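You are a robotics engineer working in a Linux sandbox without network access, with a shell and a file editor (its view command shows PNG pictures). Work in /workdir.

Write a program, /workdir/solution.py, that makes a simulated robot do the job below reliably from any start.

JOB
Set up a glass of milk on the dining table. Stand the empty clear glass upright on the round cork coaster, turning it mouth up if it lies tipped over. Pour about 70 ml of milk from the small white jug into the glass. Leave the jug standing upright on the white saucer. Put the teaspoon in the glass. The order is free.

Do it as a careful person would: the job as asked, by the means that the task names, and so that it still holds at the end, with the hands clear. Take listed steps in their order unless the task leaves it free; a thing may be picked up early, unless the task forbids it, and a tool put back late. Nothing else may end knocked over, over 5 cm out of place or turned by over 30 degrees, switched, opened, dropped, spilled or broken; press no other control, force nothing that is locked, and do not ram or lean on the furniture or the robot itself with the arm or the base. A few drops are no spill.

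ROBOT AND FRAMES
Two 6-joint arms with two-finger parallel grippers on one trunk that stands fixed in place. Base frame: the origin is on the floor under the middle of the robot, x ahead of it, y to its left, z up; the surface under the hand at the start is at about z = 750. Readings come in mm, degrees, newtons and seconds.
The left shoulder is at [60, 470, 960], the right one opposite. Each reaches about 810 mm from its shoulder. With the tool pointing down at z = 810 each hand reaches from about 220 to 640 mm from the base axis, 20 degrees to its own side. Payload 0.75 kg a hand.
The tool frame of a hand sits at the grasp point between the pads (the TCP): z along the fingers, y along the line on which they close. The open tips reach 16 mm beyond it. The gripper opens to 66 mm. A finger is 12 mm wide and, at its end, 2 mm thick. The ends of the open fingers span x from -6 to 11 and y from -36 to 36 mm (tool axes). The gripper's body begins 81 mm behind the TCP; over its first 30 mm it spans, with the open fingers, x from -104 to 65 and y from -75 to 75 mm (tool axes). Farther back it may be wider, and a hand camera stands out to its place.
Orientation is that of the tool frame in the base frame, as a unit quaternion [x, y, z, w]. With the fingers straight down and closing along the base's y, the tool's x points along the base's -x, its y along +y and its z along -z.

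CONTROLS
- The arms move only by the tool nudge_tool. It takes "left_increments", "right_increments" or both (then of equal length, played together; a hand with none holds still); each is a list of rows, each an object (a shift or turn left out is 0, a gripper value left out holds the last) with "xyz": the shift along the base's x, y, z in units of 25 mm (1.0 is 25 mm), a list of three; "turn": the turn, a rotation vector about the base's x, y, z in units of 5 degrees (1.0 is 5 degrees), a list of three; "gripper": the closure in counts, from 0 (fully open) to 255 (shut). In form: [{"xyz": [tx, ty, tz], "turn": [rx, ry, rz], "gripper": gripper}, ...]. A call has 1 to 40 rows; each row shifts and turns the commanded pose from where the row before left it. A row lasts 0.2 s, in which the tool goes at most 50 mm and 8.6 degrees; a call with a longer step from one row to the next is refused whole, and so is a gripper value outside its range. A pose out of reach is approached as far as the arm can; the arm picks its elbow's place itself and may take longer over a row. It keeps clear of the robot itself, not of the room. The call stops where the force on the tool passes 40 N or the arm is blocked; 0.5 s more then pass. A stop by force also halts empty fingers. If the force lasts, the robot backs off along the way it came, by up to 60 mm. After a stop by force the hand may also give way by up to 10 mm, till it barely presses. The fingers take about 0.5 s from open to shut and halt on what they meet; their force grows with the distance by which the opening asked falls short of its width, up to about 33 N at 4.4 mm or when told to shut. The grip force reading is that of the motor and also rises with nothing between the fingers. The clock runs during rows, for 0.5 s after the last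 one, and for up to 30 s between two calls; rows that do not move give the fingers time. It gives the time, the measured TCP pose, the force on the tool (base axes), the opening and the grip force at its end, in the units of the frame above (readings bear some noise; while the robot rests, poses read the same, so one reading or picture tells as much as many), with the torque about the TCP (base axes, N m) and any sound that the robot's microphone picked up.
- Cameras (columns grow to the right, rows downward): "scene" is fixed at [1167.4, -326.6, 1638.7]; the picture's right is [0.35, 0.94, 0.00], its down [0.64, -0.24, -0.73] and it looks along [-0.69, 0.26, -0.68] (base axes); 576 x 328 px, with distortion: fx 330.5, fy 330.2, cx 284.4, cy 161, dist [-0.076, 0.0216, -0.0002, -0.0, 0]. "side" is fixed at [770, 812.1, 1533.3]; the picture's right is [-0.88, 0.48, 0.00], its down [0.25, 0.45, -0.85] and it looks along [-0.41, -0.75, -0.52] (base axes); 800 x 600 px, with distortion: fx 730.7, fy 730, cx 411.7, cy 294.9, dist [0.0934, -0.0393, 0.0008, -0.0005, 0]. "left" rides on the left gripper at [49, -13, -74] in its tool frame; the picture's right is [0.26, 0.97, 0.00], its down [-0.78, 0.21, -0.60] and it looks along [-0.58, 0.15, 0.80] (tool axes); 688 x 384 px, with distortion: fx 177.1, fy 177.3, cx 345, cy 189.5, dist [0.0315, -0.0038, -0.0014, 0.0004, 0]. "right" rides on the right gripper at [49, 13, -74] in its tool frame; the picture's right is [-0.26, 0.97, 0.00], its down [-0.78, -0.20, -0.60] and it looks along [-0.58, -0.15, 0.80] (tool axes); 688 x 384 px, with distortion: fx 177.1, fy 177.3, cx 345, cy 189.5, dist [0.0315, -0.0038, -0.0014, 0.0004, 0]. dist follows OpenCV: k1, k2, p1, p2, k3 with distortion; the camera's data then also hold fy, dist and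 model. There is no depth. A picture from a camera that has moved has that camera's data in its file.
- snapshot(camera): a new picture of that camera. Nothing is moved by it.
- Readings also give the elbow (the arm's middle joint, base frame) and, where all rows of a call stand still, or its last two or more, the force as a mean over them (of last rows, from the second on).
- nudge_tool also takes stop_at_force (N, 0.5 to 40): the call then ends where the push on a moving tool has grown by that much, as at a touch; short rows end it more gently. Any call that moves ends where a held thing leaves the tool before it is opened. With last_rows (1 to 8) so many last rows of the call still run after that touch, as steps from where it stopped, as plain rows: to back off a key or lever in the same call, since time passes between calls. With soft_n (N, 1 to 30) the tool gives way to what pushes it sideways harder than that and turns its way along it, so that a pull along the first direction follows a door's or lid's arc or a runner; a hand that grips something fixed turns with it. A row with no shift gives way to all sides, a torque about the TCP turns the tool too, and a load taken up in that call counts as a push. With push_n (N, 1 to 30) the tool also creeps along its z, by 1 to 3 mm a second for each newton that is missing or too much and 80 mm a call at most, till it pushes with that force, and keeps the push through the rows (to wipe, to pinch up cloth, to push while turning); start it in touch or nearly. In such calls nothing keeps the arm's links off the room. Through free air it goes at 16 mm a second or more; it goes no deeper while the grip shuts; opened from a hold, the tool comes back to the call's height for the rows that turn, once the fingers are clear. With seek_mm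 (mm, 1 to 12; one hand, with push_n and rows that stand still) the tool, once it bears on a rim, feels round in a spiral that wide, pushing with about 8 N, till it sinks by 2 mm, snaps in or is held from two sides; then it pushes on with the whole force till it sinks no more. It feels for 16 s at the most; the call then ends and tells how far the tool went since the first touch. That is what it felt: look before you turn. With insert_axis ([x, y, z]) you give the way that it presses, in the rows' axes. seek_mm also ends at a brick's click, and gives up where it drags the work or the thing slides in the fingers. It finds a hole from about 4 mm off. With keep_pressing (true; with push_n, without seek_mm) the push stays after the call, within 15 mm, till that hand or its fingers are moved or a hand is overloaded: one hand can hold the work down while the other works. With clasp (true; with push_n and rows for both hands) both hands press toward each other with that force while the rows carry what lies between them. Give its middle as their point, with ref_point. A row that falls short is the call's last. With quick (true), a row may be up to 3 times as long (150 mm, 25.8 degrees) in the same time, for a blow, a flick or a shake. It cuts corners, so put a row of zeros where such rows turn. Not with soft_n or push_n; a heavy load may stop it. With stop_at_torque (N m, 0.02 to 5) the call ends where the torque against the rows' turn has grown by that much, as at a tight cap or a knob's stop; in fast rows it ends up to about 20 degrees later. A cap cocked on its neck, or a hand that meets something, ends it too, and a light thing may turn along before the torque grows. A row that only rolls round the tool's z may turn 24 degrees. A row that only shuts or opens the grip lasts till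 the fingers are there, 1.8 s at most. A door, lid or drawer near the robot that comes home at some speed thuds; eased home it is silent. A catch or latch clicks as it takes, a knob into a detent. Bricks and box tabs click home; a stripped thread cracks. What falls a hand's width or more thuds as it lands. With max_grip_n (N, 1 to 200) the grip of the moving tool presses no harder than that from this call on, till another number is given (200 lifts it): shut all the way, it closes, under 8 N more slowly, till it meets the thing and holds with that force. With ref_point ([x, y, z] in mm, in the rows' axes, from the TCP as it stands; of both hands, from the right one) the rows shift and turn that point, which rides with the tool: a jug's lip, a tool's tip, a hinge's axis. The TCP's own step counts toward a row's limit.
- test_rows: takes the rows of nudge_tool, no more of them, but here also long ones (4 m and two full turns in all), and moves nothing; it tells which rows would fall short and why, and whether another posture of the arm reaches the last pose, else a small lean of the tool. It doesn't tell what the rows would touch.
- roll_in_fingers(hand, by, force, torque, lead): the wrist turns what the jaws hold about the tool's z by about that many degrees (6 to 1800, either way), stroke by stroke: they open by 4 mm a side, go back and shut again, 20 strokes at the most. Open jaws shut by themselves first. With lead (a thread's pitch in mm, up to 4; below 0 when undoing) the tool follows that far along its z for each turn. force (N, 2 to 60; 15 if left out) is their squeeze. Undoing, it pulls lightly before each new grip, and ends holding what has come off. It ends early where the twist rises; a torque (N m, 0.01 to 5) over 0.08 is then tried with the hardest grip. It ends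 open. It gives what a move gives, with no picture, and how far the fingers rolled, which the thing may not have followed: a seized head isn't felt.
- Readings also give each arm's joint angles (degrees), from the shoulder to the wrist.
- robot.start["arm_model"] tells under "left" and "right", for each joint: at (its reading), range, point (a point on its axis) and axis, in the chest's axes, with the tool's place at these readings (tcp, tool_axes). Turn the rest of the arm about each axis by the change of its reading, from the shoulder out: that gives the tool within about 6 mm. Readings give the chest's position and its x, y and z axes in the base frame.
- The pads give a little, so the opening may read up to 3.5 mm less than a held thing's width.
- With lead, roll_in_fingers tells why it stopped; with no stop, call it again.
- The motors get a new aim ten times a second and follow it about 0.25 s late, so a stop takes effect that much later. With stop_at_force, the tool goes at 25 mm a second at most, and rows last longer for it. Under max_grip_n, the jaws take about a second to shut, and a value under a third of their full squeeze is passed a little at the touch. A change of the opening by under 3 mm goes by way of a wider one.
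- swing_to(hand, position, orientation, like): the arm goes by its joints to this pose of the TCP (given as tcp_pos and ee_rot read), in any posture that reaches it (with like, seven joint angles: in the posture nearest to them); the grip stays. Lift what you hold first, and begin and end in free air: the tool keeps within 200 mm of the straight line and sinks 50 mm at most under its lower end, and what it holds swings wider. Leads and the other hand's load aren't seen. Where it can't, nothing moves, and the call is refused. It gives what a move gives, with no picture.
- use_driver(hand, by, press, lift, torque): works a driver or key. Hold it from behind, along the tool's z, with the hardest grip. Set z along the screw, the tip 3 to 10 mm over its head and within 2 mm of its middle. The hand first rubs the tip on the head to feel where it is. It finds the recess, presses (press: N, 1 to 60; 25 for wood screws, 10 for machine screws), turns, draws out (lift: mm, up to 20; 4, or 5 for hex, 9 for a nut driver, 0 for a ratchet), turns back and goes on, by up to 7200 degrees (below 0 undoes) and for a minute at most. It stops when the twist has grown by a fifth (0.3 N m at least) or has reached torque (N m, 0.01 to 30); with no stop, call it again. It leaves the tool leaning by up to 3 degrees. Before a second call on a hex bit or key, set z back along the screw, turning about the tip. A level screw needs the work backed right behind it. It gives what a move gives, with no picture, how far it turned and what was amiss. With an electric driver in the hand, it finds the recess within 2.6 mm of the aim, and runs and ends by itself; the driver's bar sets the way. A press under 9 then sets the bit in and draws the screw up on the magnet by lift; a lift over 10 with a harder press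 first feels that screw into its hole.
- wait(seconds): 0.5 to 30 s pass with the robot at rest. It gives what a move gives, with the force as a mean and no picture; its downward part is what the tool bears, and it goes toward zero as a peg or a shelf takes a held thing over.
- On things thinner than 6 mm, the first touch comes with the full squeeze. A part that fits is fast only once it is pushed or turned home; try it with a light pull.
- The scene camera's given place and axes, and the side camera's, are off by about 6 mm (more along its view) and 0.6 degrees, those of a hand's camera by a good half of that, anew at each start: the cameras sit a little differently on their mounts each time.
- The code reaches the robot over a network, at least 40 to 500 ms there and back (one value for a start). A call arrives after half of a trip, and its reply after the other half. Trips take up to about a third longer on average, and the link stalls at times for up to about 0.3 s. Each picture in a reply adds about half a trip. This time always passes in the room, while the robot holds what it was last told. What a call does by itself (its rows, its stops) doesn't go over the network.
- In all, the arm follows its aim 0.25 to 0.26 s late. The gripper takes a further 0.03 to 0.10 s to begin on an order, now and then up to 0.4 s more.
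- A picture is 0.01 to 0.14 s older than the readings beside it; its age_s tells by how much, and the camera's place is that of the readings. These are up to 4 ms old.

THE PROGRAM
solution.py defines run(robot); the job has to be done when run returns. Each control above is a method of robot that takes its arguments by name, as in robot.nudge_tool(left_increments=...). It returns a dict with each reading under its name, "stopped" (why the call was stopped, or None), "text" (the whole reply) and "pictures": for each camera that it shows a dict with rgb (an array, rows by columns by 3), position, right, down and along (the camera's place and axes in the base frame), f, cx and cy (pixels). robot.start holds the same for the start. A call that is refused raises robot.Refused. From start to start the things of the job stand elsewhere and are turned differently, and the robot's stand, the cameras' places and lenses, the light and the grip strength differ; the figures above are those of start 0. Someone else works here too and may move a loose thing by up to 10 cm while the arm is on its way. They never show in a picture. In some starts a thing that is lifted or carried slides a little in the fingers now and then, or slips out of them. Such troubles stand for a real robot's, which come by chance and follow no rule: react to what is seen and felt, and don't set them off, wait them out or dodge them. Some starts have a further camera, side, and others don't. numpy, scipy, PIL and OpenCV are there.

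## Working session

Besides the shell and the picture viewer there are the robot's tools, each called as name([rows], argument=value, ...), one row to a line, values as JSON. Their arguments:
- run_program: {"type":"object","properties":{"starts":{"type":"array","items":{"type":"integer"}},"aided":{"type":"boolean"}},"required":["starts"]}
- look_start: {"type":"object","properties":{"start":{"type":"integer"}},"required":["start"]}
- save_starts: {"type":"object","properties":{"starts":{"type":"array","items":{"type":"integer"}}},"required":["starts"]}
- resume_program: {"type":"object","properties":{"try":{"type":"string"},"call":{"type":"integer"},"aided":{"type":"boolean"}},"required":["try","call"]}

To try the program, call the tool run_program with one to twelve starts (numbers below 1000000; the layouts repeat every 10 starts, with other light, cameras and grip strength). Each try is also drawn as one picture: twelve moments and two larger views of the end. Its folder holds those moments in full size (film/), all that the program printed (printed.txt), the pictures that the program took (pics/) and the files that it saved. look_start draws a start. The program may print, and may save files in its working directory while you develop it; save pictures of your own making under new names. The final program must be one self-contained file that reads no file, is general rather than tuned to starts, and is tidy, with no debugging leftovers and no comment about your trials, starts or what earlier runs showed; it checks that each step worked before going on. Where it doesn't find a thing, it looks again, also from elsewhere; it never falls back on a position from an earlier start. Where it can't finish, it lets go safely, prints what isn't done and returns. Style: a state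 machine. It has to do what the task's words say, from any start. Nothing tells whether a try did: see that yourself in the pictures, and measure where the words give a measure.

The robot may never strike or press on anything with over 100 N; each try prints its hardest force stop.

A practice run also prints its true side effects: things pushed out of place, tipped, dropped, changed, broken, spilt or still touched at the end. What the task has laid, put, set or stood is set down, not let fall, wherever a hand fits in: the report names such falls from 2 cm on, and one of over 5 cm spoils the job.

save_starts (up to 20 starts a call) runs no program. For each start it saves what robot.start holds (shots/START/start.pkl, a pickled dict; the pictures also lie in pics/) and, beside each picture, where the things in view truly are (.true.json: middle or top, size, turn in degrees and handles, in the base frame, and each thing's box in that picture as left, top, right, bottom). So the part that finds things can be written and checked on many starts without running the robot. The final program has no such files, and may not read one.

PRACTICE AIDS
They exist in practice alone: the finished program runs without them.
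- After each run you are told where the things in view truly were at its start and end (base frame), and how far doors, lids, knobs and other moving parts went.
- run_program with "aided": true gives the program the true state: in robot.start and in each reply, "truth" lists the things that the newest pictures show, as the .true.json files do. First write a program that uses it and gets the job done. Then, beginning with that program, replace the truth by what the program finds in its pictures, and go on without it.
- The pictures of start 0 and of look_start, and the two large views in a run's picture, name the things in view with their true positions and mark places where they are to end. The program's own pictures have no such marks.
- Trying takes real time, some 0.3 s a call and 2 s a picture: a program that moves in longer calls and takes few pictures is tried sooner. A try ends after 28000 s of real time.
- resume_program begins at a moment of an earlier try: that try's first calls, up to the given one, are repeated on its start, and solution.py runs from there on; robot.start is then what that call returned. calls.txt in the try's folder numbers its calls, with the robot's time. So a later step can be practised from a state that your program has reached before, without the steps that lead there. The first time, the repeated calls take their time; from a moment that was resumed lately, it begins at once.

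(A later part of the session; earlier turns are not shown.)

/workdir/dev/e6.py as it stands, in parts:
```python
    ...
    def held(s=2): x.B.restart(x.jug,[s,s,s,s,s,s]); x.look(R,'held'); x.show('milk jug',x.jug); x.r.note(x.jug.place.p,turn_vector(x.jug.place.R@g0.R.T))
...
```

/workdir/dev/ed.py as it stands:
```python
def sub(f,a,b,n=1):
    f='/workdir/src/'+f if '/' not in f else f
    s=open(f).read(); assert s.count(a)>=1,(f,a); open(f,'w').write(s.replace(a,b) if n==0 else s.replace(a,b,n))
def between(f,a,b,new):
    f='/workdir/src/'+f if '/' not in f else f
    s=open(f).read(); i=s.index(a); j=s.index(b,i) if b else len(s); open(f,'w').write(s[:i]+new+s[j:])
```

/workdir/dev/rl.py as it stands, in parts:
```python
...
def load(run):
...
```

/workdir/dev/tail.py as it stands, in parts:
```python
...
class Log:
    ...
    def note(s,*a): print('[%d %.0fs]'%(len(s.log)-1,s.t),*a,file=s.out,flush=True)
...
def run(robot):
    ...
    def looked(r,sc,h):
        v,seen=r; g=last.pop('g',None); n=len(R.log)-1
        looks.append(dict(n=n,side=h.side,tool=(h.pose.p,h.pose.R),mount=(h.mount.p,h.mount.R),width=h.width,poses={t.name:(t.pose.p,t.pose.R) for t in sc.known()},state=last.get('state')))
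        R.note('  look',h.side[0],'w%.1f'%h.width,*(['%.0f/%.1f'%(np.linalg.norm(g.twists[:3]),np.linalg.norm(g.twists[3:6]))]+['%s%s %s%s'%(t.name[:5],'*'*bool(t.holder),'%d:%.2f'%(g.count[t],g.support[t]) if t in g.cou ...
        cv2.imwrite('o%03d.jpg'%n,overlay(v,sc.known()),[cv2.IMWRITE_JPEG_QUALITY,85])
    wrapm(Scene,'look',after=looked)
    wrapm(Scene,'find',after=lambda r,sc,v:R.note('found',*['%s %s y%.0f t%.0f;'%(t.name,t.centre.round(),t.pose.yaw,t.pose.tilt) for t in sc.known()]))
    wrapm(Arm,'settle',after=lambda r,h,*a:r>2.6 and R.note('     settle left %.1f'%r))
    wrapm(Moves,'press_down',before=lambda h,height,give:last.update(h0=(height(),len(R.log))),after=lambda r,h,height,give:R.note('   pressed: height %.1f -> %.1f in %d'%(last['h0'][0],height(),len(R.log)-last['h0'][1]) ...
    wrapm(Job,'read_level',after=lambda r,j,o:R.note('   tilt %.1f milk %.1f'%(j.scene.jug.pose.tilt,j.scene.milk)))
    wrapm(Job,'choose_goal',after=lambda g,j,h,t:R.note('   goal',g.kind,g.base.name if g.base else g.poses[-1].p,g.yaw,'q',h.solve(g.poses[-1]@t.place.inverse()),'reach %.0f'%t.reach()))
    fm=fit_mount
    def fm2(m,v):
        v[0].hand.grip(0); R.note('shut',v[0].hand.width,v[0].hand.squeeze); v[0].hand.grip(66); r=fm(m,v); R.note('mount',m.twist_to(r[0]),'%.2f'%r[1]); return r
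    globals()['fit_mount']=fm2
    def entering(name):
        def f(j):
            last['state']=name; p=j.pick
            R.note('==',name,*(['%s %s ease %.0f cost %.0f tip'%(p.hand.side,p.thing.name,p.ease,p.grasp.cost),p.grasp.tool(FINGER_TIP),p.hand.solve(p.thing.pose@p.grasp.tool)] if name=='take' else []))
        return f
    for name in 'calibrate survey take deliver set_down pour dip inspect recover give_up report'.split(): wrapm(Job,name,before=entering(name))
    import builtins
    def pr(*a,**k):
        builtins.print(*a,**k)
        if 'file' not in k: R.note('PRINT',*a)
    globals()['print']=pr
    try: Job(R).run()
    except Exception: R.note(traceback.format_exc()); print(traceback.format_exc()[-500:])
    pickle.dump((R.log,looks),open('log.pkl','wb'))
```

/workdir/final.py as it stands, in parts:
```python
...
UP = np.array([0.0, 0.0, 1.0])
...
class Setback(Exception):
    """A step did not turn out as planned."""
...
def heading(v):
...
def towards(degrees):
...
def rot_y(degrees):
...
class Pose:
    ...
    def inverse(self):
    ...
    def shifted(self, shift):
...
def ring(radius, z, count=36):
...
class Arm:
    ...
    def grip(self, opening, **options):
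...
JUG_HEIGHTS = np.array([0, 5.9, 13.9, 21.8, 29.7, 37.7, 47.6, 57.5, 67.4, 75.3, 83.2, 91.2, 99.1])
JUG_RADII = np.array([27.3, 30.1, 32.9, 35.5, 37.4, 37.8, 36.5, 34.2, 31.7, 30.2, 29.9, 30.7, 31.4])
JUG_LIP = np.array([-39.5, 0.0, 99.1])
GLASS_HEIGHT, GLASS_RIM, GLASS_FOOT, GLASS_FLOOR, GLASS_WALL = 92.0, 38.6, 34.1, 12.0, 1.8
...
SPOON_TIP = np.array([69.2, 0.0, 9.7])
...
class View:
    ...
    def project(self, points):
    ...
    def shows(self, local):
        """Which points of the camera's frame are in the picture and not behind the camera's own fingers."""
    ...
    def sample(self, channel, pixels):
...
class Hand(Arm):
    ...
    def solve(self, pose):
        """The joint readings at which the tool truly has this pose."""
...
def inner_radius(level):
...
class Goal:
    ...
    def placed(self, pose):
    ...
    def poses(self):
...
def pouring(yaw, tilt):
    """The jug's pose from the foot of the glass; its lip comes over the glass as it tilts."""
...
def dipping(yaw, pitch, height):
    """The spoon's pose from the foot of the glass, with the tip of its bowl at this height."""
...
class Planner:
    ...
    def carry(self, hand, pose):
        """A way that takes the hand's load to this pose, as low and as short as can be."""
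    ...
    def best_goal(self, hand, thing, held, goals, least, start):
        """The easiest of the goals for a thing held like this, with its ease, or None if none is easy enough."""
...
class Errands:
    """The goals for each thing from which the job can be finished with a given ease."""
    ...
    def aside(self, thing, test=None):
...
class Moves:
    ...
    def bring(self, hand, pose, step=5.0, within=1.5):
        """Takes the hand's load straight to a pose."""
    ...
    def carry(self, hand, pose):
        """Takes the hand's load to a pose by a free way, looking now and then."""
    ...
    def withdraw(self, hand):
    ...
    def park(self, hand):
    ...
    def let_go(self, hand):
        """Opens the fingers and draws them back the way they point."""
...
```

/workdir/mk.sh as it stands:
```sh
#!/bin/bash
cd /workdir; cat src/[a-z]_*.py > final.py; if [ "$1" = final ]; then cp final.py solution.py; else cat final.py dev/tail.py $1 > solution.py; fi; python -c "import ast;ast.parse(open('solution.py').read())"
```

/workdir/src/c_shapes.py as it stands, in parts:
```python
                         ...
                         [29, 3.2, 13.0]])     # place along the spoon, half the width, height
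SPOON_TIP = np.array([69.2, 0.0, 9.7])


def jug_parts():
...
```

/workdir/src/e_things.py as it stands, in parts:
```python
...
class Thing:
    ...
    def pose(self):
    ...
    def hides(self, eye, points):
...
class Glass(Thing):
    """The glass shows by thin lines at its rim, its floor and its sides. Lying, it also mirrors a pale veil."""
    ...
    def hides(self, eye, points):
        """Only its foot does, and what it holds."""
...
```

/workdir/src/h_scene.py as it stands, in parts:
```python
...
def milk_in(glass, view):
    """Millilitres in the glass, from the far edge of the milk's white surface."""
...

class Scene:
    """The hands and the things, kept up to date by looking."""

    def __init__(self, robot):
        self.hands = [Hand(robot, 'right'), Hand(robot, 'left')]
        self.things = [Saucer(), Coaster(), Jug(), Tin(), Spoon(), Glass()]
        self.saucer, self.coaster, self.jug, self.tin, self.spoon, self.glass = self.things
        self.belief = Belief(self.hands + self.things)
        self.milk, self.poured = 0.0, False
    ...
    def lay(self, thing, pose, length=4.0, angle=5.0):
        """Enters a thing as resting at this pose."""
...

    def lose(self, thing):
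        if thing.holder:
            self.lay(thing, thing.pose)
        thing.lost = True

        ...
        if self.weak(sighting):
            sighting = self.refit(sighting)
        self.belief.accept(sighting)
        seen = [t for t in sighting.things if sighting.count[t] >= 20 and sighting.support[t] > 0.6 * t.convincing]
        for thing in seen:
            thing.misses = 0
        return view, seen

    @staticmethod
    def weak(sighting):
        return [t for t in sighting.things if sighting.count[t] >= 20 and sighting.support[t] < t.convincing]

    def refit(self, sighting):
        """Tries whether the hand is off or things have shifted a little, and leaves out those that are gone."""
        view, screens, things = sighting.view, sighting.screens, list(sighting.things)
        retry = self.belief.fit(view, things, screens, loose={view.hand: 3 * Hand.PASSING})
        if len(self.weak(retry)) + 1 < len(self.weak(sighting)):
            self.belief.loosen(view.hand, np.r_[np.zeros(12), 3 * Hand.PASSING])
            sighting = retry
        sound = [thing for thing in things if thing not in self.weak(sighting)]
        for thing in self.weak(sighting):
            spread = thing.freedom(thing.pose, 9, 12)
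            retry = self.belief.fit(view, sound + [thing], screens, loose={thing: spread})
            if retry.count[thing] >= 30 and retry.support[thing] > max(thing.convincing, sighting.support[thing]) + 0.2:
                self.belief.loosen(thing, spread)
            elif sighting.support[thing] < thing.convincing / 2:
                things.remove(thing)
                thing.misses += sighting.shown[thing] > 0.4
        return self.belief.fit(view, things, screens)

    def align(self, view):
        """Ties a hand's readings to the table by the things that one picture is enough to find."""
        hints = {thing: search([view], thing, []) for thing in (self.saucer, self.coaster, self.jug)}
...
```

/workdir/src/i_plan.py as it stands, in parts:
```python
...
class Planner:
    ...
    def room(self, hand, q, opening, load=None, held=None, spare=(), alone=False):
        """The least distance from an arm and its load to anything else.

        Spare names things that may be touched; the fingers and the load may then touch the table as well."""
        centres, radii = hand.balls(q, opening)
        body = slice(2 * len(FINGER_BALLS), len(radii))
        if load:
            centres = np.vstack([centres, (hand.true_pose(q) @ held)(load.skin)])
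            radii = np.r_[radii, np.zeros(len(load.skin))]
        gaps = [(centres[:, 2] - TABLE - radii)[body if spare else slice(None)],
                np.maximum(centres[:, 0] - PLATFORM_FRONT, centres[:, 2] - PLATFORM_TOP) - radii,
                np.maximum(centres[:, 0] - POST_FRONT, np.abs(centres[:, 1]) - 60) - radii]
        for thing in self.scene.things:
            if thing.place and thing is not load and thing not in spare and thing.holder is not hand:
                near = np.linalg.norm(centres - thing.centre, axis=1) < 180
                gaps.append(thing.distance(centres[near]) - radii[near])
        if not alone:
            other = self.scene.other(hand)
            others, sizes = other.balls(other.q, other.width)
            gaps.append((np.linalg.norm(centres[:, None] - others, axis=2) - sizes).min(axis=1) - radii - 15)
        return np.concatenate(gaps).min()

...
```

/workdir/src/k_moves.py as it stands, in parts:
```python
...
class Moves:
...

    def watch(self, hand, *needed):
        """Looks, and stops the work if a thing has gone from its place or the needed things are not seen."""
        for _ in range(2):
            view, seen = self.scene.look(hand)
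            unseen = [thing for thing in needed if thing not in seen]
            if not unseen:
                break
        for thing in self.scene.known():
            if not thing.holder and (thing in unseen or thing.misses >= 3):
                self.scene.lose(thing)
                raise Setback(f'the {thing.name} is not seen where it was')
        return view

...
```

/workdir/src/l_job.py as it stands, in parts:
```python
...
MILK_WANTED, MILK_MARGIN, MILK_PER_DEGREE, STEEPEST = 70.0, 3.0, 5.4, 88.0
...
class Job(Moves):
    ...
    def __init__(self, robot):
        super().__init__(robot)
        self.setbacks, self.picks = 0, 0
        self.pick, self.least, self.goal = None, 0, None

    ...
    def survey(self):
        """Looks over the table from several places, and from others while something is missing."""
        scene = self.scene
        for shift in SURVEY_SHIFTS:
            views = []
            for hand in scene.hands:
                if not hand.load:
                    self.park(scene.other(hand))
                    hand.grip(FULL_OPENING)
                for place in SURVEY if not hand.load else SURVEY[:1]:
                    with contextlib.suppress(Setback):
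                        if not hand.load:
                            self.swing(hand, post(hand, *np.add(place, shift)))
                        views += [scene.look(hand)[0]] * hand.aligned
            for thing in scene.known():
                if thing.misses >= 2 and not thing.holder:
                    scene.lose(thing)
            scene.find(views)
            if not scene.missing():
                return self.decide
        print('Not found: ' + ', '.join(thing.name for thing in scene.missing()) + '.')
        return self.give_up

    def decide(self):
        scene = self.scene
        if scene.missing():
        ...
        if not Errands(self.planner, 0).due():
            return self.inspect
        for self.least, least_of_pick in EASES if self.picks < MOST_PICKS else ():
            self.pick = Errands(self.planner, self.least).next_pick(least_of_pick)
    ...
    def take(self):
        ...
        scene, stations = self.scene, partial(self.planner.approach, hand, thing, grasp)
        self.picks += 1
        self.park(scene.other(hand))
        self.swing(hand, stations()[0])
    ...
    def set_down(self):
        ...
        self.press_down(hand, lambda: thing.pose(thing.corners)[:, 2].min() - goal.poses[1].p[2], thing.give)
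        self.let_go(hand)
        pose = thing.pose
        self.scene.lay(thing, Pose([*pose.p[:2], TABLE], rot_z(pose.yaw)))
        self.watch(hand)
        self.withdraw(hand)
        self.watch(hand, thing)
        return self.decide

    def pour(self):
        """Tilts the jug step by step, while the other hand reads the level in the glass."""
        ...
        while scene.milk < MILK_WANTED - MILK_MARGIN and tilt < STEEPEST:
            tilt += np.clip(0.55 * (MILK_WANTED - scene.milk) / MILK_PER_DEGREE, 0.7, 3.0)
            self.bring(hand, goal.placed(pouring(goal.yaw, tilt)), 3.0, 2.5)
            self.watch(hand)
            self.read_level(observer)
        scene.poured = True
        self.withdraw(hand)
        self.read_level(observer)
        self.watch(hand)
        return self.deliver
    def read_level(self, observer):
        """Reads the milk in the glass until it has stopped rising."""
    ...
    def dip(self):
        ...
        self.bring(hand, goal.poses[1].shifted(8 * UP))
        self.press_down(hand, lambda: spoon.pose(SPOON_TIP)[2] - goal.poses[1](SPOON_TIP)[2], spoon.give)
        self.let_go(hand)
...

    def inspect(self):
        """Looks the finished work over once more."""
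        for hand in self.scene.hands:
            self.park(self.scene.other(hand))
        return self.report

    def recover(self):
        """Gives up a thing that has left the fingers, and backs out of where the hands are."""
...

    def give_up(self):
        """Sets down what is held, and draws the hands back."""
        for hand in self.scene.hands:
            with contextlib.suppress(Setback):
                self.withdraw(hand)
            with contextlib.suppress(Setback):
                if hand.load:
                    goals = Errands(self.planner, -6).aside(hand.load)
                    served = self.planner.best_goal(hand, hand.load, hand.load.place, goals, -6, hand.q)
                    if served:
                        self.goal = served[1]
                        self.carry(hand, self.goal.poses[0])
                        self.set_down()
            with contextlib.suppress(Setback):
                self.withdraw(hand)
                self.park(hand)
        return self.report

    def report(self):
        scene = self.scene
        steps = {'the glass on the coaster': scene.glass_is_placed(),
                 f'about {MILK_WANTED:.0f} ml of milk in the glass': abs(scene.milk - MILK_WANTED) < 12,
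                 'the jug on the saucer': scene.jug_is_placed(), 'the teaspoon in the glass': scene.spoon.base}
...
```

View /workdir/viz/a.png

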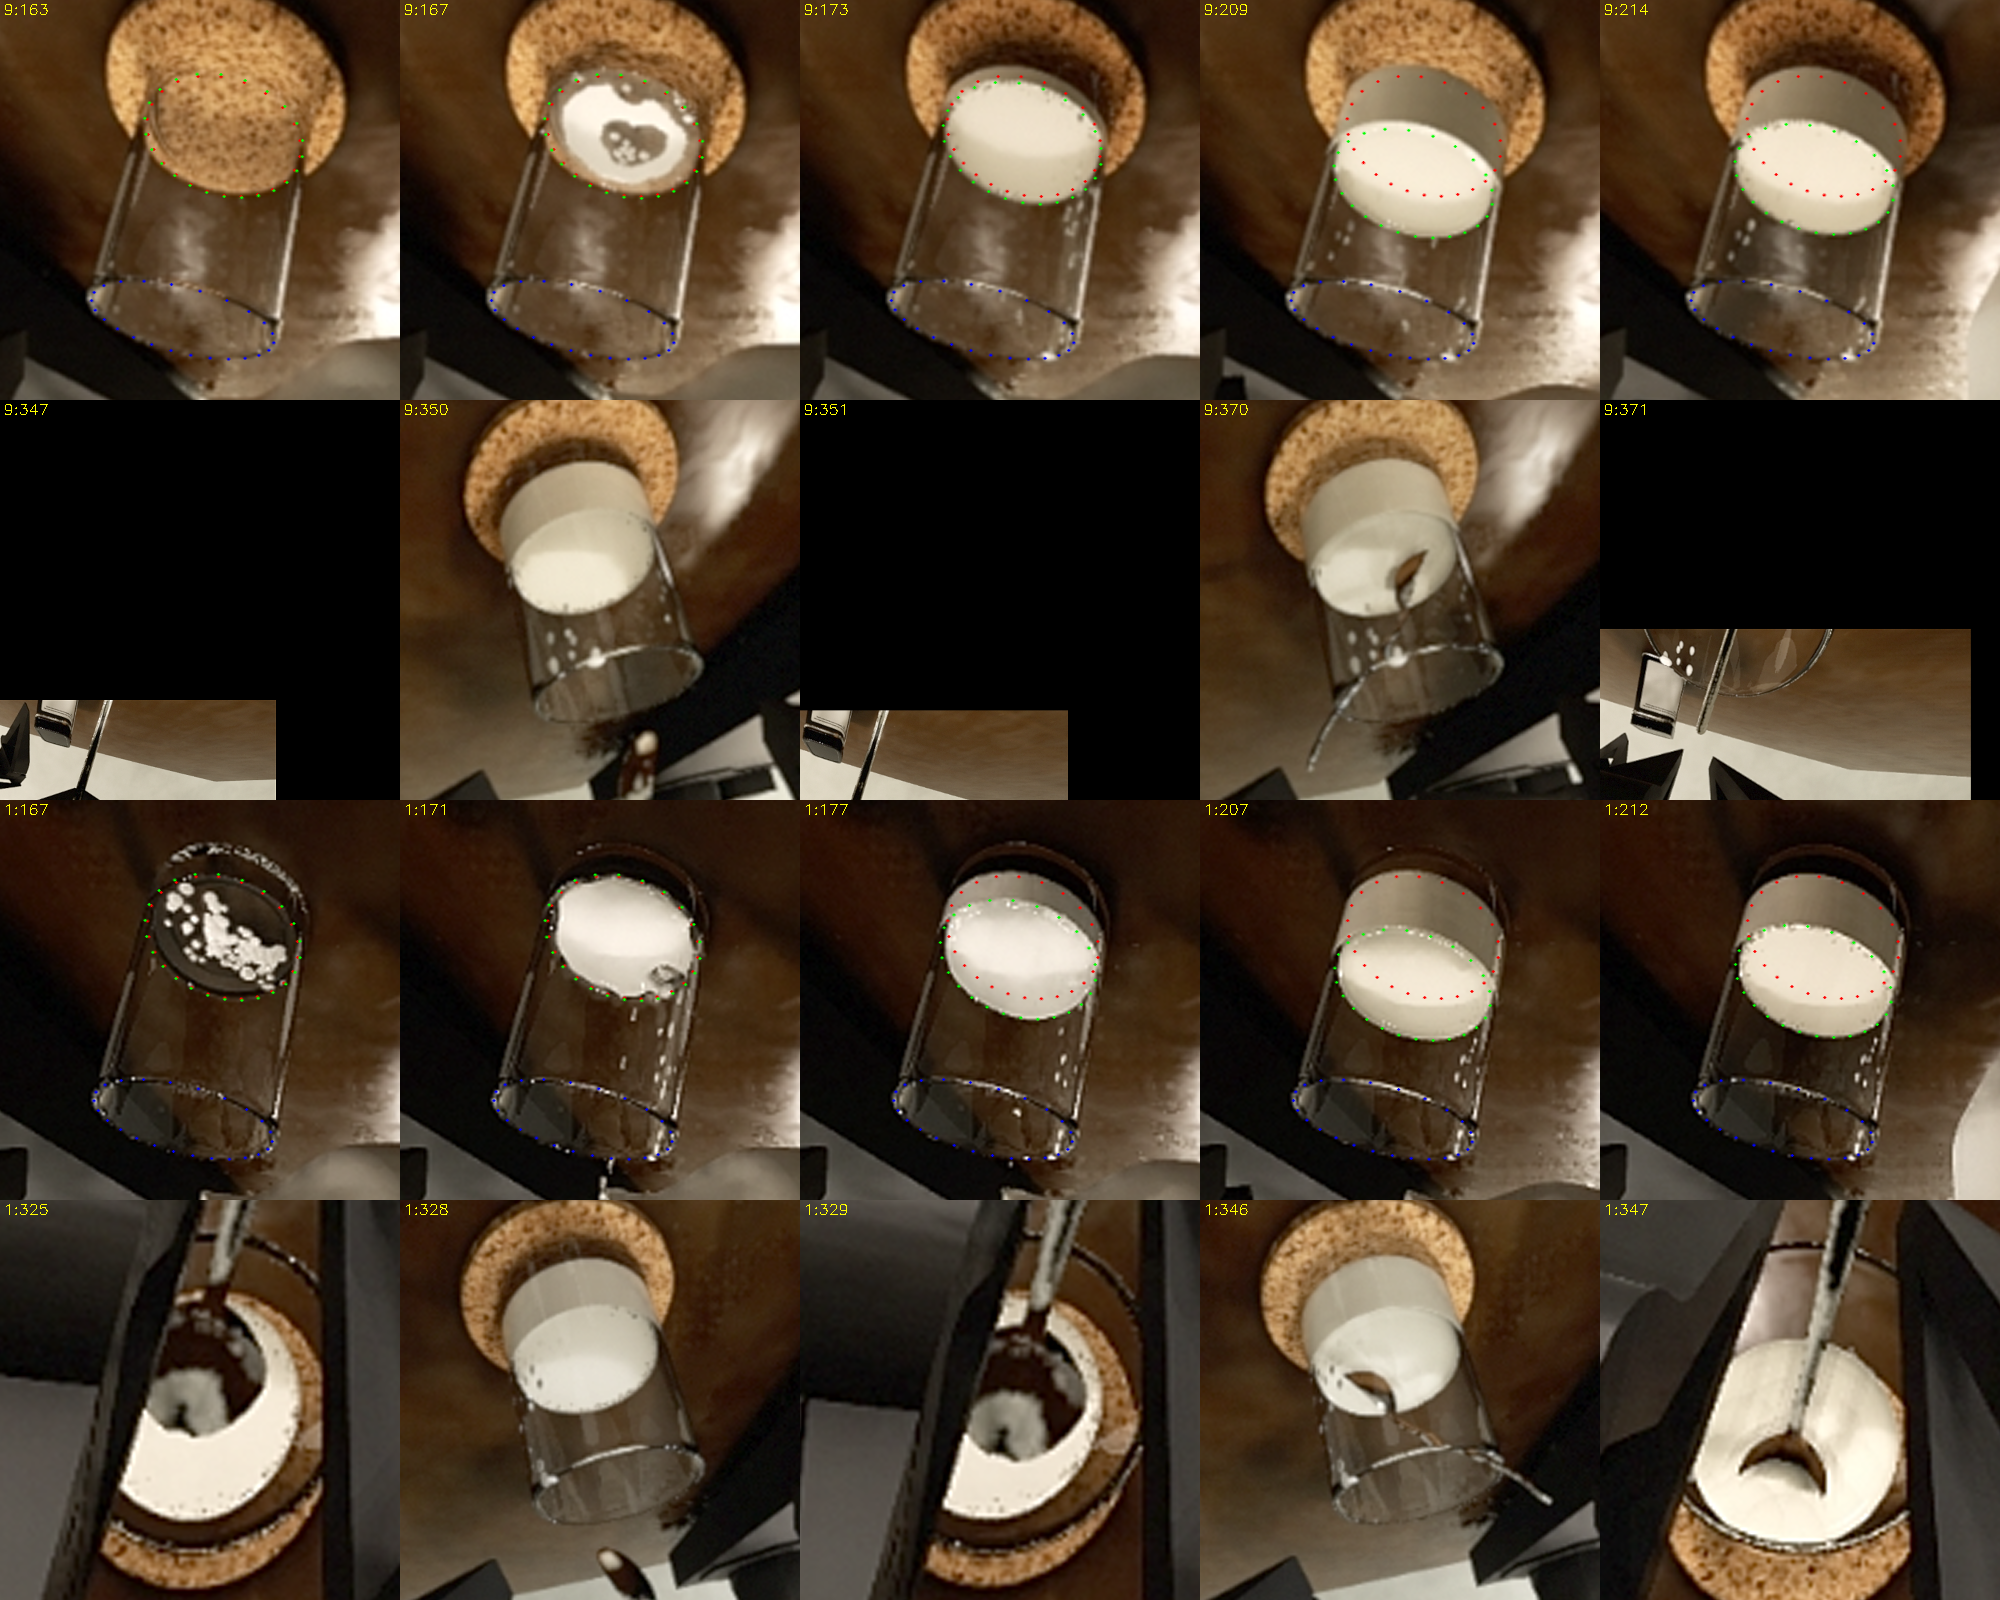

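```bash
cd /workdir && cat > /tmp/e.py <<'E'
exec(open('/workdir/dev/rl.py').read())
g=Glass()
def arcs(glass,eye,levels,side,dr=0):
    away=heading(glass.pose.inverse()(eye))+side
    arc=np.array([towards(away+a) for a in range(-48,49,4)])
    return glass.pose([(inner_radius(l)+dr)*arc+l*UP for l in levels])
for run in ('012_start9','012_start1'):
    V=load(run); W=[v for v in V if v.state=='pour' and v.hand.side=='left'][-13:]+[v for v in V if v.state=='dip' and v.hand.side!=V[-1].hand.side][:1]
    for v in W:
        g.place=v.poses['glass']; L=np.arange(0,60,.1); out=[]
        far=np.median(v.sample('white',v.project(arcs(g,v.pose.p,L,180))),axis=1)
        near=np.median(v.sample('white',v.project(arcs(g,v.pose.p,L,0))),axis=1)
        pl=np.median(v.sample('plain',v.project(arcs(g,v.pose.p,L,0))),axis=1)
        d=lambda x:ndimage.gaussian_filter1d(x,8,order=1)*10
        t=L[np.argmax(-d(far)*(L>12))]; b=L[np.argmax(d(near)*(abs(L-12)<5))]; b2=L[np.argmax(d(pl)*(abs(L-12)<5))]; n=L[np.argmax(d(near)*(abs(L-t)<4))]
        e=g.pose.inverse()(v.pose.p)
        print(run[4:],v.n,'far %.1f near %.1f bottom %.1f/%.1f'%(t,n,b,b2),'white',near[[60,170]].round(),'plain',pl[[60,170]].round(),'eye r%.0f z%.0f'%(np.hypot(*e[:2]),e[2]))
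# jug volume against tilt
for wall in (2.5,3.5):
    xs=np.mgrid[-45:45:.5,-45:45:.5,4:99.1:.5].reshape(3,-1).T
    ang=np.degrees(np.arctan2(xs[:,1],-xs[:,0])); r=np.interp(xs[:,2],JUG_HEIGHTS,JUG_RADII)+8.1*np.maximum(0,(xs[:,2]-75.2)/23.9)**.84*np.exp(-(ang/19)**2)-wall
    P=xs[np.hypot(xs[:,0],xs[:,1])<r]; lip=JUG_LIP+[wall,0,0]
    print(wall,[(t,round(((P-lip)@rot_y(-t)[2]<0).sum()/8000)) for t in (0,45,50,55,57,60,65,70,72,75,80,85)])
E
python /tmp/e.py
```

```text
start9 177 far 19.5 near 17.2 bottom 16.9/7.1 white [  5. 137.] plain [28. 81.] eye r204 z162
start9 179 far 20.8 near 18.3 bottom 16.9/7.1 white [ 4. 80.] plain [26. 71.] eye r204 z162
start9 181 far 21.2 near 18.9 bottom 7.3/7.1 white [ 2. 58.] plain [24. 69.] eye r204 z162
start9 183 far 20.5 near 19.1 bottom 8.1/7.8 white [ 2. 55.] plain [23. 59.] eye r204 z162
start9 187 far 24.6 near 21.8 bottom 9.3/8.2 white [69. 65.] plain [44. 61.] eye r204 z162
start9 189 far 22.7 near 21.4 bottom 8.1/7.9 white [ 2. 56.] plain [20. 59.] eye r204 z161
start9 194 far 29.2 near 26.5 bottom 8.7/8.1 white [53. 58.] plain [41. 61.] eye r204 z162
start9 196 far 27.4 near 25.9 bottom 8.4/8.0 white [ 3. 56.] plain [20. 60.] eye r204 z161
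start9 201 far 31.1 near 28.2 bottom 9.6/8.9 white [70. 65.] plain [43. 61.] eye r204 z162
start9 203 far 29.3 near 27.8 bottom 8.3/8.1 white [ 3. 58.] plain [22. 60.] eye r204 z161
start9 207 far 32.1 near 29.1 bottom 9.6/8.8 white [76. 70.] plain [43. 62.] eye r205 z161
start9 209 far 32.4 near 29.4 bottom 9.5/9.0 white [69. 61.] plain [43. 61.] eye r204 z161
start9 214 far 30.6 near 29.1 bottom 8.5/8.0 white [ 2. 54.] plain [22. 59.] eye r204 z161
start9 350 far 30.8 near 28.2 bottom 7.3/7.1 white [ 6. 98.] plain [23. 64.] eye r201 z163
start1 177 far 21.8 near 20.2 bottom 9.9/10.2 white [ 1. 69.] plain [79. 73.] eye r204 z165
start1 179 far 21.6 near 20.9 bottom 10.5/10.8 white [ 1. 63.] plain [84. 64.] eye r204 z165
start1 183 far 26.2 near 24.0 bottom 9.3/9.1 white [ 5. 68.] plain [27. 66.] eye r204 z165
start1 185 far 27.1 near 24.9 bottom 9.3/9.2 white [ 5. 66.] plain [27. 65.] eye r204 z165
start1 187 far 27.5 near 26.9 bottom 9.4/9.3 white [ 6. 64.] plain [28. 66.] eye r204 z165
start1 189 far 25.8 near 25.2 bottom 10.7/11.0 white [ 1. 57.] plain [83. 64.] eye r204 z165
start1 193 far 29.4 near 27.1 bottom 9.3/9.1 white [ 4. 62.] plain [27. 65.] eye r204 z165
start1 195 far 28.0 near 27.5 bottom 10.6/10.9 white [ 1. 57.] plain [82. 65.] eye r204 z164
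start1 199 far 30.9 near 28.9 bottom 9.4/9.2 white [ 5. 65.] plain [28. 65.] eye r204 z164
start1 201 far 29.6 near 29.6 bottom 10.9/11.1 white [ 1. 64.] plain [75. 64.] eye r204 z164
start1 205 far 32.1 near 29.9 bottom 9.5/9.4 white [ 5. 62.] plain [27. 65.] eye r204 z164
start1 207 far 32.6 near 30.6 bottom 9.5/9.4 white [ 4. 62.] plain [29. 65.] eye r204 z164
start1 212 far 30.9 near 30.4 bottom 10.8/11.1 white [ 1. 56.] plain [81. 64.] eye r204 z164
start1 328 far 29.5 near 27.3 bottom 7.1/7.1 white [ 35. 100.] plain [59. 74.] eye r197 z168
2.5 [(0, 291), (45, 188), (50, 163), (55, 136), (57, 124), (60, 105), (65, 77), (70, 51), (72, 42), (75, 29), (80, 13), (85, 2)]
3.5 [(0, 273), (45, 180), (50, 157), (55, 131), (57, 120), (60, 103), (65, 75), (70, 50), (72, 41), (75, 29), (80, 12), (85, 2)]
```

```bash
cd /workdir && cp -r src src_v2 && cat > /tmp/f.py <<'E'
exec(open('/workdir/dev/ed.py').read())
between('k_moves.py',"    @staticmethod\n    def press_down","    def watch(",'''    @staticmethod
    def press_down(hand, height, give, deepest=-30.0):
        """Lowers the tool in small steps until it trails by give, or by more where that comes early.

        height() is the gap that is thought to be left."""
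        pose, bias = hand.target, hand.bias.copy()
        for _ in range(16):
            pose = pose.shifted(-3 * UP)
            hand.run([hand.solve(pose)])
            hand.bias = bias.copy()
            if hand.pose.p[2] - pose.p[2] > give + np.clip(1.5 * height(), 0, 7) or height() < deepest:
                if height() > 9:
                    break
                return
        raise Setback(f'the {hand.side} hand did not come down where it should')

''')
sub('l_job.py',"goal.poses[1](SPOON_TIP)[2], spoon.give)","goal.poses[1](SPOON_TIP)[2], spoon.give, -5.0)")
sub('i_plan.py',"            if thing.place and thing is not load and thing not in spare and thing.holder is not hand:",
"            riding = thing.holder is hand or (load and load in (thing, thing.base))\n            if thing.place and not riding and thing not in spare:")
sub('h_scene.py',"class Scene:",'''def dark_share(glass, view, milk):
    """The part of the milk's surface that something darker breaks or hides."""
    level = GLASS_FLOOR + 1000 * milk / (np.pi * inner_radius(GLASS_FLOOR + 10) ** 2)
    surface = np.vstack([ring(radius, level, 3 * radius) for radius in range(2, 28, 2)])
    white = view.sample('white', view.project(glass.pose(surface))[None])
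    return np.mean(white < 0.5 * np.median(white))


class Scene:''')
E
python /tmp/f.py && cat > /tmp/g.py <<'E'
exec(open('/workdir/dev/rl.py').read())
g=Glass()
for run in ('012_start9','012_start1'):
    for v in load(run)[-14:]:
        g.place=v.poses['glass']
        print(run[4:],v.n,v.state,v.hand.side,v.shows(v.pose.inverse()(g.pose(ring(25,31,12)))).mean().round(1),'%.3f'%dark_share(g,v,66),'%.0f'%milk_in(g,v))
E
python /tmp/g.py
```

```text
start9 309 take left 0.0 0.000 0
start9 312 take left 0.0 0.000 0
start9 323 take left 0.0 0.000 0
start9 336 take left 0.0 0.000 0
start9 338 take left 0.0 0.000 0
start9 341 deliver right 1.0 0.000 65
start9 343 deliver left 0.0 0.000 0
start9 345 deliver left 0.0 0.399 0
start9 347 deliver left 0.0 0.007 0
start9 350 dip right 1.0 0.000 65
start9 351 dip left 0.0 0.037 0
start9 356 dip right 1.0 0.000 64
start9 370 dip right 1.0 0.152 70
start9 371 dip left 0.0 0.051 0
start1 296 take left 1.0 0.037 67
start1 299 take left 0.2 0.005 67
start1 304 take left 0.1 0.033 98
start1 313 take left 0.2 0.233 111
start1 316 take left 0.7 0.004 57
start1 319 deliver right 1.0 0.000 62
start1 321 deliver left 1.0 0.093 72
start1 323 deliver left 0.2 0.449 0
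start1 325 deliver left 0.4 0.390 0
start1 328 dip right 1.0 0.004 61
start1 329 dip left 0.2 0.432 90
start1 333 dip right 1.0 0.002 60
start1 346 dip right 1.0 0.154 67
start1 347 dip left 0.9 0.148 79
```

```bash
cd /workdir && cat > /tmp/f.py <<'E'
exec(open('/workdir/dev/ed.py').read())
sub('l_job.py',"""        self.let_go(hand)
        scene.lay(spoon, spoon.pose)
        spoon.place, spoon.base = scene.glass.pose.inverse() @ spoon.pose, scene.glass
        self.withdraw(hand)
        self.watch(observer, scene.glass)
        self.watch(hand)
        return self.decide
""","""        self.let_go(hand)
        scene.lay(spoon, goal.placed(dipping(goal.yaw, SPOON_LEAN, GLASS_FLOOR)))
        spoon.place, spoon.base = scene.glass.pose.inverse() @ spoon.pose, scene.glass
        self.withdraw(hand)
        if dark_share(scene.glass, self.watch(observer, scene.glass), scene.milk) < 0.03:
            scene.lose(spoon)
            raise Setback('the teaspoon is not seen in the glass')
        return self.decide
""")
between('l_job.py',"    def inspect(self):","    def recover(",'''    def inspect(self):
        """Looks the finished work over once more, so that whatever has moved is put right."""
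        self.inspected = True
        return self.survey

''')
sub('l_job.py',"            return self.inspect\n","            return self.finish if self.inspected else self.inspect\n")
sub('l_job.py',"        self.setbacks, self.picks = 0, 0\n","        self.setbacks, self.picks, self.inspected = 0, 0, False\n")
sub('l_job.py',"        self.picks += 1\n","        self.picks, self.inspected = self.picks + 1, False\n")
between('l_job.py',"    def give_up(self):","        scene = self.scene\n        steps =",'''    def give_up(self):
        """Backs out and sets down what is held."""
        for hand in self.scene.hands:
            with contextlib.suppress(Setback):
                self.withdraw(hand)
            with contextlib.suppress(Setback):
                if hand.load:
                    goals = Errands(self.planner, -6).aside(hand.load)
                    served = self.planner.best_goal(hand, hand.load, hand.load.place, goals, -6, hand.q)
                    if served:
                        self.goal = served[1]
                        self.carry(hand, self.goal.poses[0])
                        self.set_down()
        return self.finish

    def finish(self):
        """Draws the hands back and tells how things stand."""
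        for hand in self.scene.hands * 2:
            with contextlib.suppress(Setback):
                self.withdraw(hand)
                self.park(hand)
''')
sub('c_shapes.py',"SPOON_TIP = np.array([69.2, 0.0, 9.7])\n","SPOON_TIP = np.array([69.2, 0.0, 9.7])\nSPOON_LEAN = 54.0                              # its slope when it leans in the glass\n")
sub('h_scene.py','''    def lose(self, thing):
        if thing.holder:
            self.lay(thing, thing.pose)
''','''    def lose(self, thing):
        if thing.holder or thing.base:
            self.lay(thing, thing.pose)
''')
sub('l_job.py',"""            tilt += np.clip(0.55 * (MILK_WANTED - scene.milk) / MILK_PER_DEGREE, 0.7, 3.0)
            self.bring(hand, goal.placed(pouring(goal.yaw, tilt)), 3.0, 2.5)
            self.watch(hand)
            self.read_level(observer)
        scene.poured = True
        self.withdraw(hand)
        self.read_level(observer)
""","""            tilt += np.clip(0.55 * (MILK_WANTED - scene.milk) / MILK_PER_DEGREE, 0.7, 3.0)
            self.bring(hand, goal.placed(pouring(goal.yaw, tilt)), 3.0, 2.5)
            self.watch(hand)
            self.read_level(observer)
        scene.poured = True
        self.withdraw(hand)
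        self.read_level(observer)
""")
sub('/workdir/dev/tail.py','give_up report','give_up finish')
sub('/workdir/dev/tail.py',"before=lambda h,height,give:","before=lambda h,height,*a:")
sub('/workdir/dev/tail.py',"after=lambda r,h,height,give:","after=lambda r,h,height,*a:")
sub('/workdir/dev/tail.py',"v[0].hand.grip(0); R.note('shut',v[0].hand.width,v[0].hand.squeeze); v[0].hand.grip(66); ","")
E
python /tmp/f.py && ./mk.sh && tail -32 src/l_job.py
```

```text
    def give_up(self):
        """Backs out and sets down what is held."""
        for hand in self.scene.hands:
            with contextlib.suppress(Setback):
                self.withdraw(hand)
            with contextlib.suppress(Setback):
                if hand.load:
                    goals = Errands(self.planner, -6).aside(hand.load)
                    served = self.planner.best_goal(hand, hand.load, hand.load.place, goals, -6, hand.q)
                    if served:
                        self.goal = served[1]
                        self.carry(hand, self.goal.poses[0])
                        self.set_down()
        return self.finish

    def finish(self):
        """Draws the hands back and tells how things stand."""
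        for hand in self.scene.hands * 2:
            with contextlib.suppress(Setback):
                self.withdraw(hand)
                self.park(hand)
        scene = self.scene
        steps = {'the glass on the coaster': scene.glass_is_placed(),
                 f'about {MILK_WANTED:.0f} ml of milk in the glass': abs(scene.milk - MILK_WANTED) < 12,
                 'the jug on the saucer': scene.jug_is_placed(), 'the teaspoon in the glass': scene.spoon.base}
        left = [step for step, done in steps.items() if not done]
        print('Not done: ' + '; '.join(left) + '.' if left else 'Done.', f'The glass holds {scene.milk:.0f} ml.')


def run(robot):
    Job(robot).run()
```

run_program(starts=[50,52,53,54,55,56,57,58], aided=true)

```text
start 50: the program ran to its end; ended at 1341 s after 859 calls; force stops 0; side effects: none; picture: runs/013_start50/film.png
truly, at the start (base frame, mm): tumbler middle [445.0, -113.0, 788.0], turned -71.0 degrees; coaster top [403.0, 176.0, 756.0], turned -98.0 degrees; milk jug middle [371.0, -311.0, 800.0], turned 88.0 degrees; saucer top [626.0, -424.0, 756.0], turned 64.0 degrees; teaspoon middle [454.0, -15.0, 757.0], turned -138.0 degrees
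truly, at the end (base frame, mm): tumbler middle [404.0, 171.0, 802.0], turned -73.0 degrees; coaster top [407.0, 174.0, 756.0], turned -98.0 degrees; milk jug middle [620.0, -442.0, 806.0], turned -119.0 degrees; saucer top [626.0, -424.0, 756.0], turned 64.0 degrees; teaspoon middle [281.0, 80.0, 758.0], turned -172.0 degrees; coaster middle [407.0, 174.0, 753.0], turned -98.0 degrees
Setback: the glass is not seen where it was.
Setback: the glass is not seen where it was.
Setback: the glass is not seen where it was.
Setback: the glass is not seen where it was.
Setback: the glass is not seen where it was.
Setback: the glass is not seen where it was.
Setback: the glass is not seen where it was.
Setback: the glass is not seen where it was.
Setback: the glass is not seen where it was.
Setback: the glass is not seen where it was.
Setback: the glass is not seen where it was.
Setback: the glass is not seen where it was.
Setback: the glass is not seen where it was.
Setback: the glass is not seen where it was.
Setback: the glass is not seen where it was.
Setback: the glass is not seen where it was.
Not done: the glass on the coaster; the teaspoon in the glass. The glass holds 68 ml.

start 52: the program ran to its end; ended at 856 s after 929 calls; force stops 0; side effects: none; picture: runs/013_start52/film.png
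truly, at the start (base frame, mm): tumbler middle [482.0, -103.0, 787.0], turned -64.0 degrees; coaster top [304.0, 41.0, 756.0], turned -82.0 degrees; milk jug middle [399.0, -157.0, 800.0], turned 133.0 degrees; saucer top [651.0, -286.0, 756.0], turned -92.0 degrees; teaspoon middle [441.0, 163.0, 757.0], turned 112.0 degrees
truly, at the end (base frame, mm): tumbler middle [309.0, 47.0, 802.0], turned -56.0 degrees; coaster top [304.0, 41.0, 756.0], turned -83.0 degrees; milk jug middle [382.0, -84.0, 800.0], turned 119.0 degrees; saucer top [651.0, -286.0, 756.0], turned -92.0 degrees; teaspoon middle [441.0, 163.0, 757.0], turned 112.0 degrees
No way to go on was found.
Not done: about 70 ml of milk in the glass; the jug on the saucer; the teaspoon in the glass. The glass holds 0 ml.

start 53: the program ran to its end; ended at 641 s after 463 calls; force stops 0; side effects: none; picture: runs/013_start53/film.png
truly, at the start (base frame, mm): tumbler middle [479.0, -86.0, 788.0], turned 82.0 degrees; coaster top [298.0, -36.0, 756.0], turned -55.0 degrees; milk jug middle [463.0, -225.0, 800.0], turned 91.0 degrees; saucer top [627.0, -268.0, 756.0], turned 115.0 degrees; teaspoon middle [563.0, 28.0, 757.0], turned 136.0 degrees; lid middle [600.0, -100.0, 857.0], turned 0.0 degrees; coaster middle [298.0, -36.0, 753.0], turned -55.0 degrees
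truly, at the end (base frame, mm): tumbler middle [302.0, -31.0, 802.0], turned -54.0 degrees; coaster top [298.0, -35.0, 756.0], turned -55.0 degrees; milk jug middle [632.0, -283.0, 806.0], turned -88.0 degrees; saucer top [627.0, -268.0, 756.0], turned 115.0 degrees; teaspoon middle [292.0, -40.0, 823.0], turned 47.0 degrees
Setback: the glass is not seen where it was.
Setback: the teaspoon is not between the fingers.
Done. The glass holds 67 ml.

start 54: the program ran to its end; ended at 822 s after 849 calls; force stops 0; side effects: none; picture: runs/013_start54/film.png
truly, at the start (base frame, mm): tumbler middle [479.0, -86.0, 788.0], turned 82.0 degrees; coaster top [313.0, -30.0, 756.0], turned 45.0 degrees; milk jug middle [311.0, -177.0, 800.0], turned 97.0 degrees; saucer top [536.0, -406.0, 756.0], turned 51.0 degrees; teaspoon middle [443.0, 161.0, 757.0], turned -173.0 degrees; lid middle [600.0, -100.0, 857.0], turned 0.0 degrees; coaster middle [313.0, -30.0, 753.0], turned 45.0 degrees
truly, at the end (base frame, mm): tumbler middle [479.0, -86.0, 788.0], turned 82.0 degrees; coaster top [313.0, -30.0, 756.0], turned 45.0 degrees; milk jug middle [345.0, -138.0, 800.0], turned 60.0 degrees; saucer top [536.0, -406.0, 756.0], turned 51.0 degrees; teaspoon middle [443.0, 161.0, 757.0], turned -173.0 degrees; saucer middle [536.0, -406.0, 760.0], turned 51.0 degrees
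No way to go on was found.
Not done: the glass on the coaster; about 70 ml of milk in the glass; the jug on the saucer; the teaspoon in the glass. The glass holds 0 ml.

start 55: the program ran to its end; ended at 606 s after 424 calls; force stops 0; side effects: none; picture: runs/013_start55/film.png
truly, at the start (base frame, mm): tumbler middle [474.0, -131.0, 788.0], turned -80.0 degrees; coaster top [368.0, -33.0, 756.0], turned 39.0 degrees; milk jug middle [377.0, -324.0, 800.0], turned 1.0 degrees; saucer top [576.0, -279.0, 756.0], turned 137.0 degrees; teaspoon middle [632.0, 109.0, 757.0], turned -177.0 degrees
truly, at the end (base frame, mm): tumbler middle [368.0, -31.0, 802.0], turned -134.0 degrees; coaster top [369.0, -31.0, 756.0], turned 39.0 degrees; milk jug middle [574.0, -262.0, 806.0], turned 106.0 degrees; saucer top [576.0, -279.0, 756.0], turned 137.0 degrees; teaspoon middle [379.0, -38.0, 824.0], turned 161.0 degrees; saucer middle [576.0, -279.0, 760.0], turned 137.0 degrees
Setback: the coaster is not seen where it was.
Done. The glass holds 67 ml.

start 56: the program ran to its end; ended at 619 s after 438 calls; force stops 0; side effects: none; picture: runs/013_start56/film.png
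truly, at the start (base frame, mm): tumbler middle [479.0, -86.0, 788.0], turned 82.0 degrees; coaster top [338.0, 3.0, 756.0], turned -60.0 degrees; milk jug middle [362.0, -296.0, 800.0], turned 108.0 degrees; saucer top [543.0, -270.0, 756.0], turned -91.0 degrees; teaspoon middle [578.0, 70.0, 757.0], turned 74.0 degrees
truly, at the end (base frame, mm): tumbler middle [346.0, 2.0, 802.0], turned -68.0 degrees; coaster top [339.0, 2.0, 756.0], turned -59.0 degrees; milk jug middle [556.0, -282.0, 806.0], turned -45.0 degrees; saucer top [543.0, -270.0, 756.0], turned -91.0 degrees; teaspoon middle [340.0, -10.0, 823.0], turned 69.0 degrees; saucer middle [543.0, -270.0, 760.0], turned -91.0 degrees
Done. The glass holds 68 ml.

start 57: the program ran to its end; ended at 1218 s after 1124 calls; force stops 0; side effects: none; picture: runs/013_start57/film.png
truly, at the start (base frame, mm): tumbler middle [479.0, -86.0, 788.0], turned 82.0 degrees; coaster top [251.0, 135.0, 756.0], turned -67.0 degrees; milk jug middle [412.0, -349.0, 800.0], turned -83.0 degrees; saucer top [652.0, -283.0, 756.0], turned -114.0 degrees; teaspoon middle [635.0, 123.0, 757.0], turned 157.0 degrees; lid middle [600.0, -100.0, 857.0], turned 0.0 degrees
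truly, at the end (base frame, mm): tumbler middle [394.0, -133.0, 796.0], turned -62.0 degrees; coaster top [251.0, 135.0, 756.0], turned -67.0 degrees; milk jug middle [279.0, 17.0, 800.0], turned 119.0 degrees; saucer top [652.0, -283.0, 756.0], turned -114.0 degrees; teaspoon middle [635.0, 123.0, 757.0], turned 157.0 degrees; coaster middle [251.0, 135.0, 753.0], turned -67.0 degrees
Setback: the glass is not seen where it was.
Setback: the jug is not between the fingers.
Setback: the glass is not seen where it was.
Setback: the right arm was stopped: stopped in row 9 (right hand): the held thing left the tool; the commanded pose is now the measured one.
No way to go on was found.
Not done: the glass on the coaster; the jug on the saucer; the teaspoon in the glass. The glass holds 65 ml.

start 58: the program ran to its end; ended at 1116 s after 866 calls; force stops 0; side effects: none; picture: runs/013_start58/film.png
truly, at the start (base frame, mm): tumbler middle [479.0, -86.0, 788.0], turned 82.0 degrees; coaster top [319.0, 170.0, 756.0], turned -96.0 degrees; milk jug middle [319.0, -273.0, 800.0], turned -84.0 degrees; saucer top [664.0, -396.0, 756.0], turned -123.0 degrees; teaspoon middle [473.0, 184.0, 757.0], turned 81.0 degrees
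truly, at the end (base frame, mm): tumbler middle [318.0, 172.0, 802.0], turned -57.0 degrees; coaster top [321.0, 168.0, 756.0], turned -96.0 degrees; milk jug middle [650.0, -406.0, 806.0], turned -138.0 degrees; saucer top [664.0, -396.0, 756.0], turned -124.0 degrees; teaspoon middle [305.0, 169.0, 823.0], turned 32.0 degrees; coaster middle [321.0, 168.0, 753.0], turned -96.0 degrees
Setback: the right arm was stopped: stopped in row 5 (right hand): the held thing left the tool; the commanded pose is now the measured one.
Setback: the coaster is not seen where it was.
Done. The glass holds 65 ml.
```

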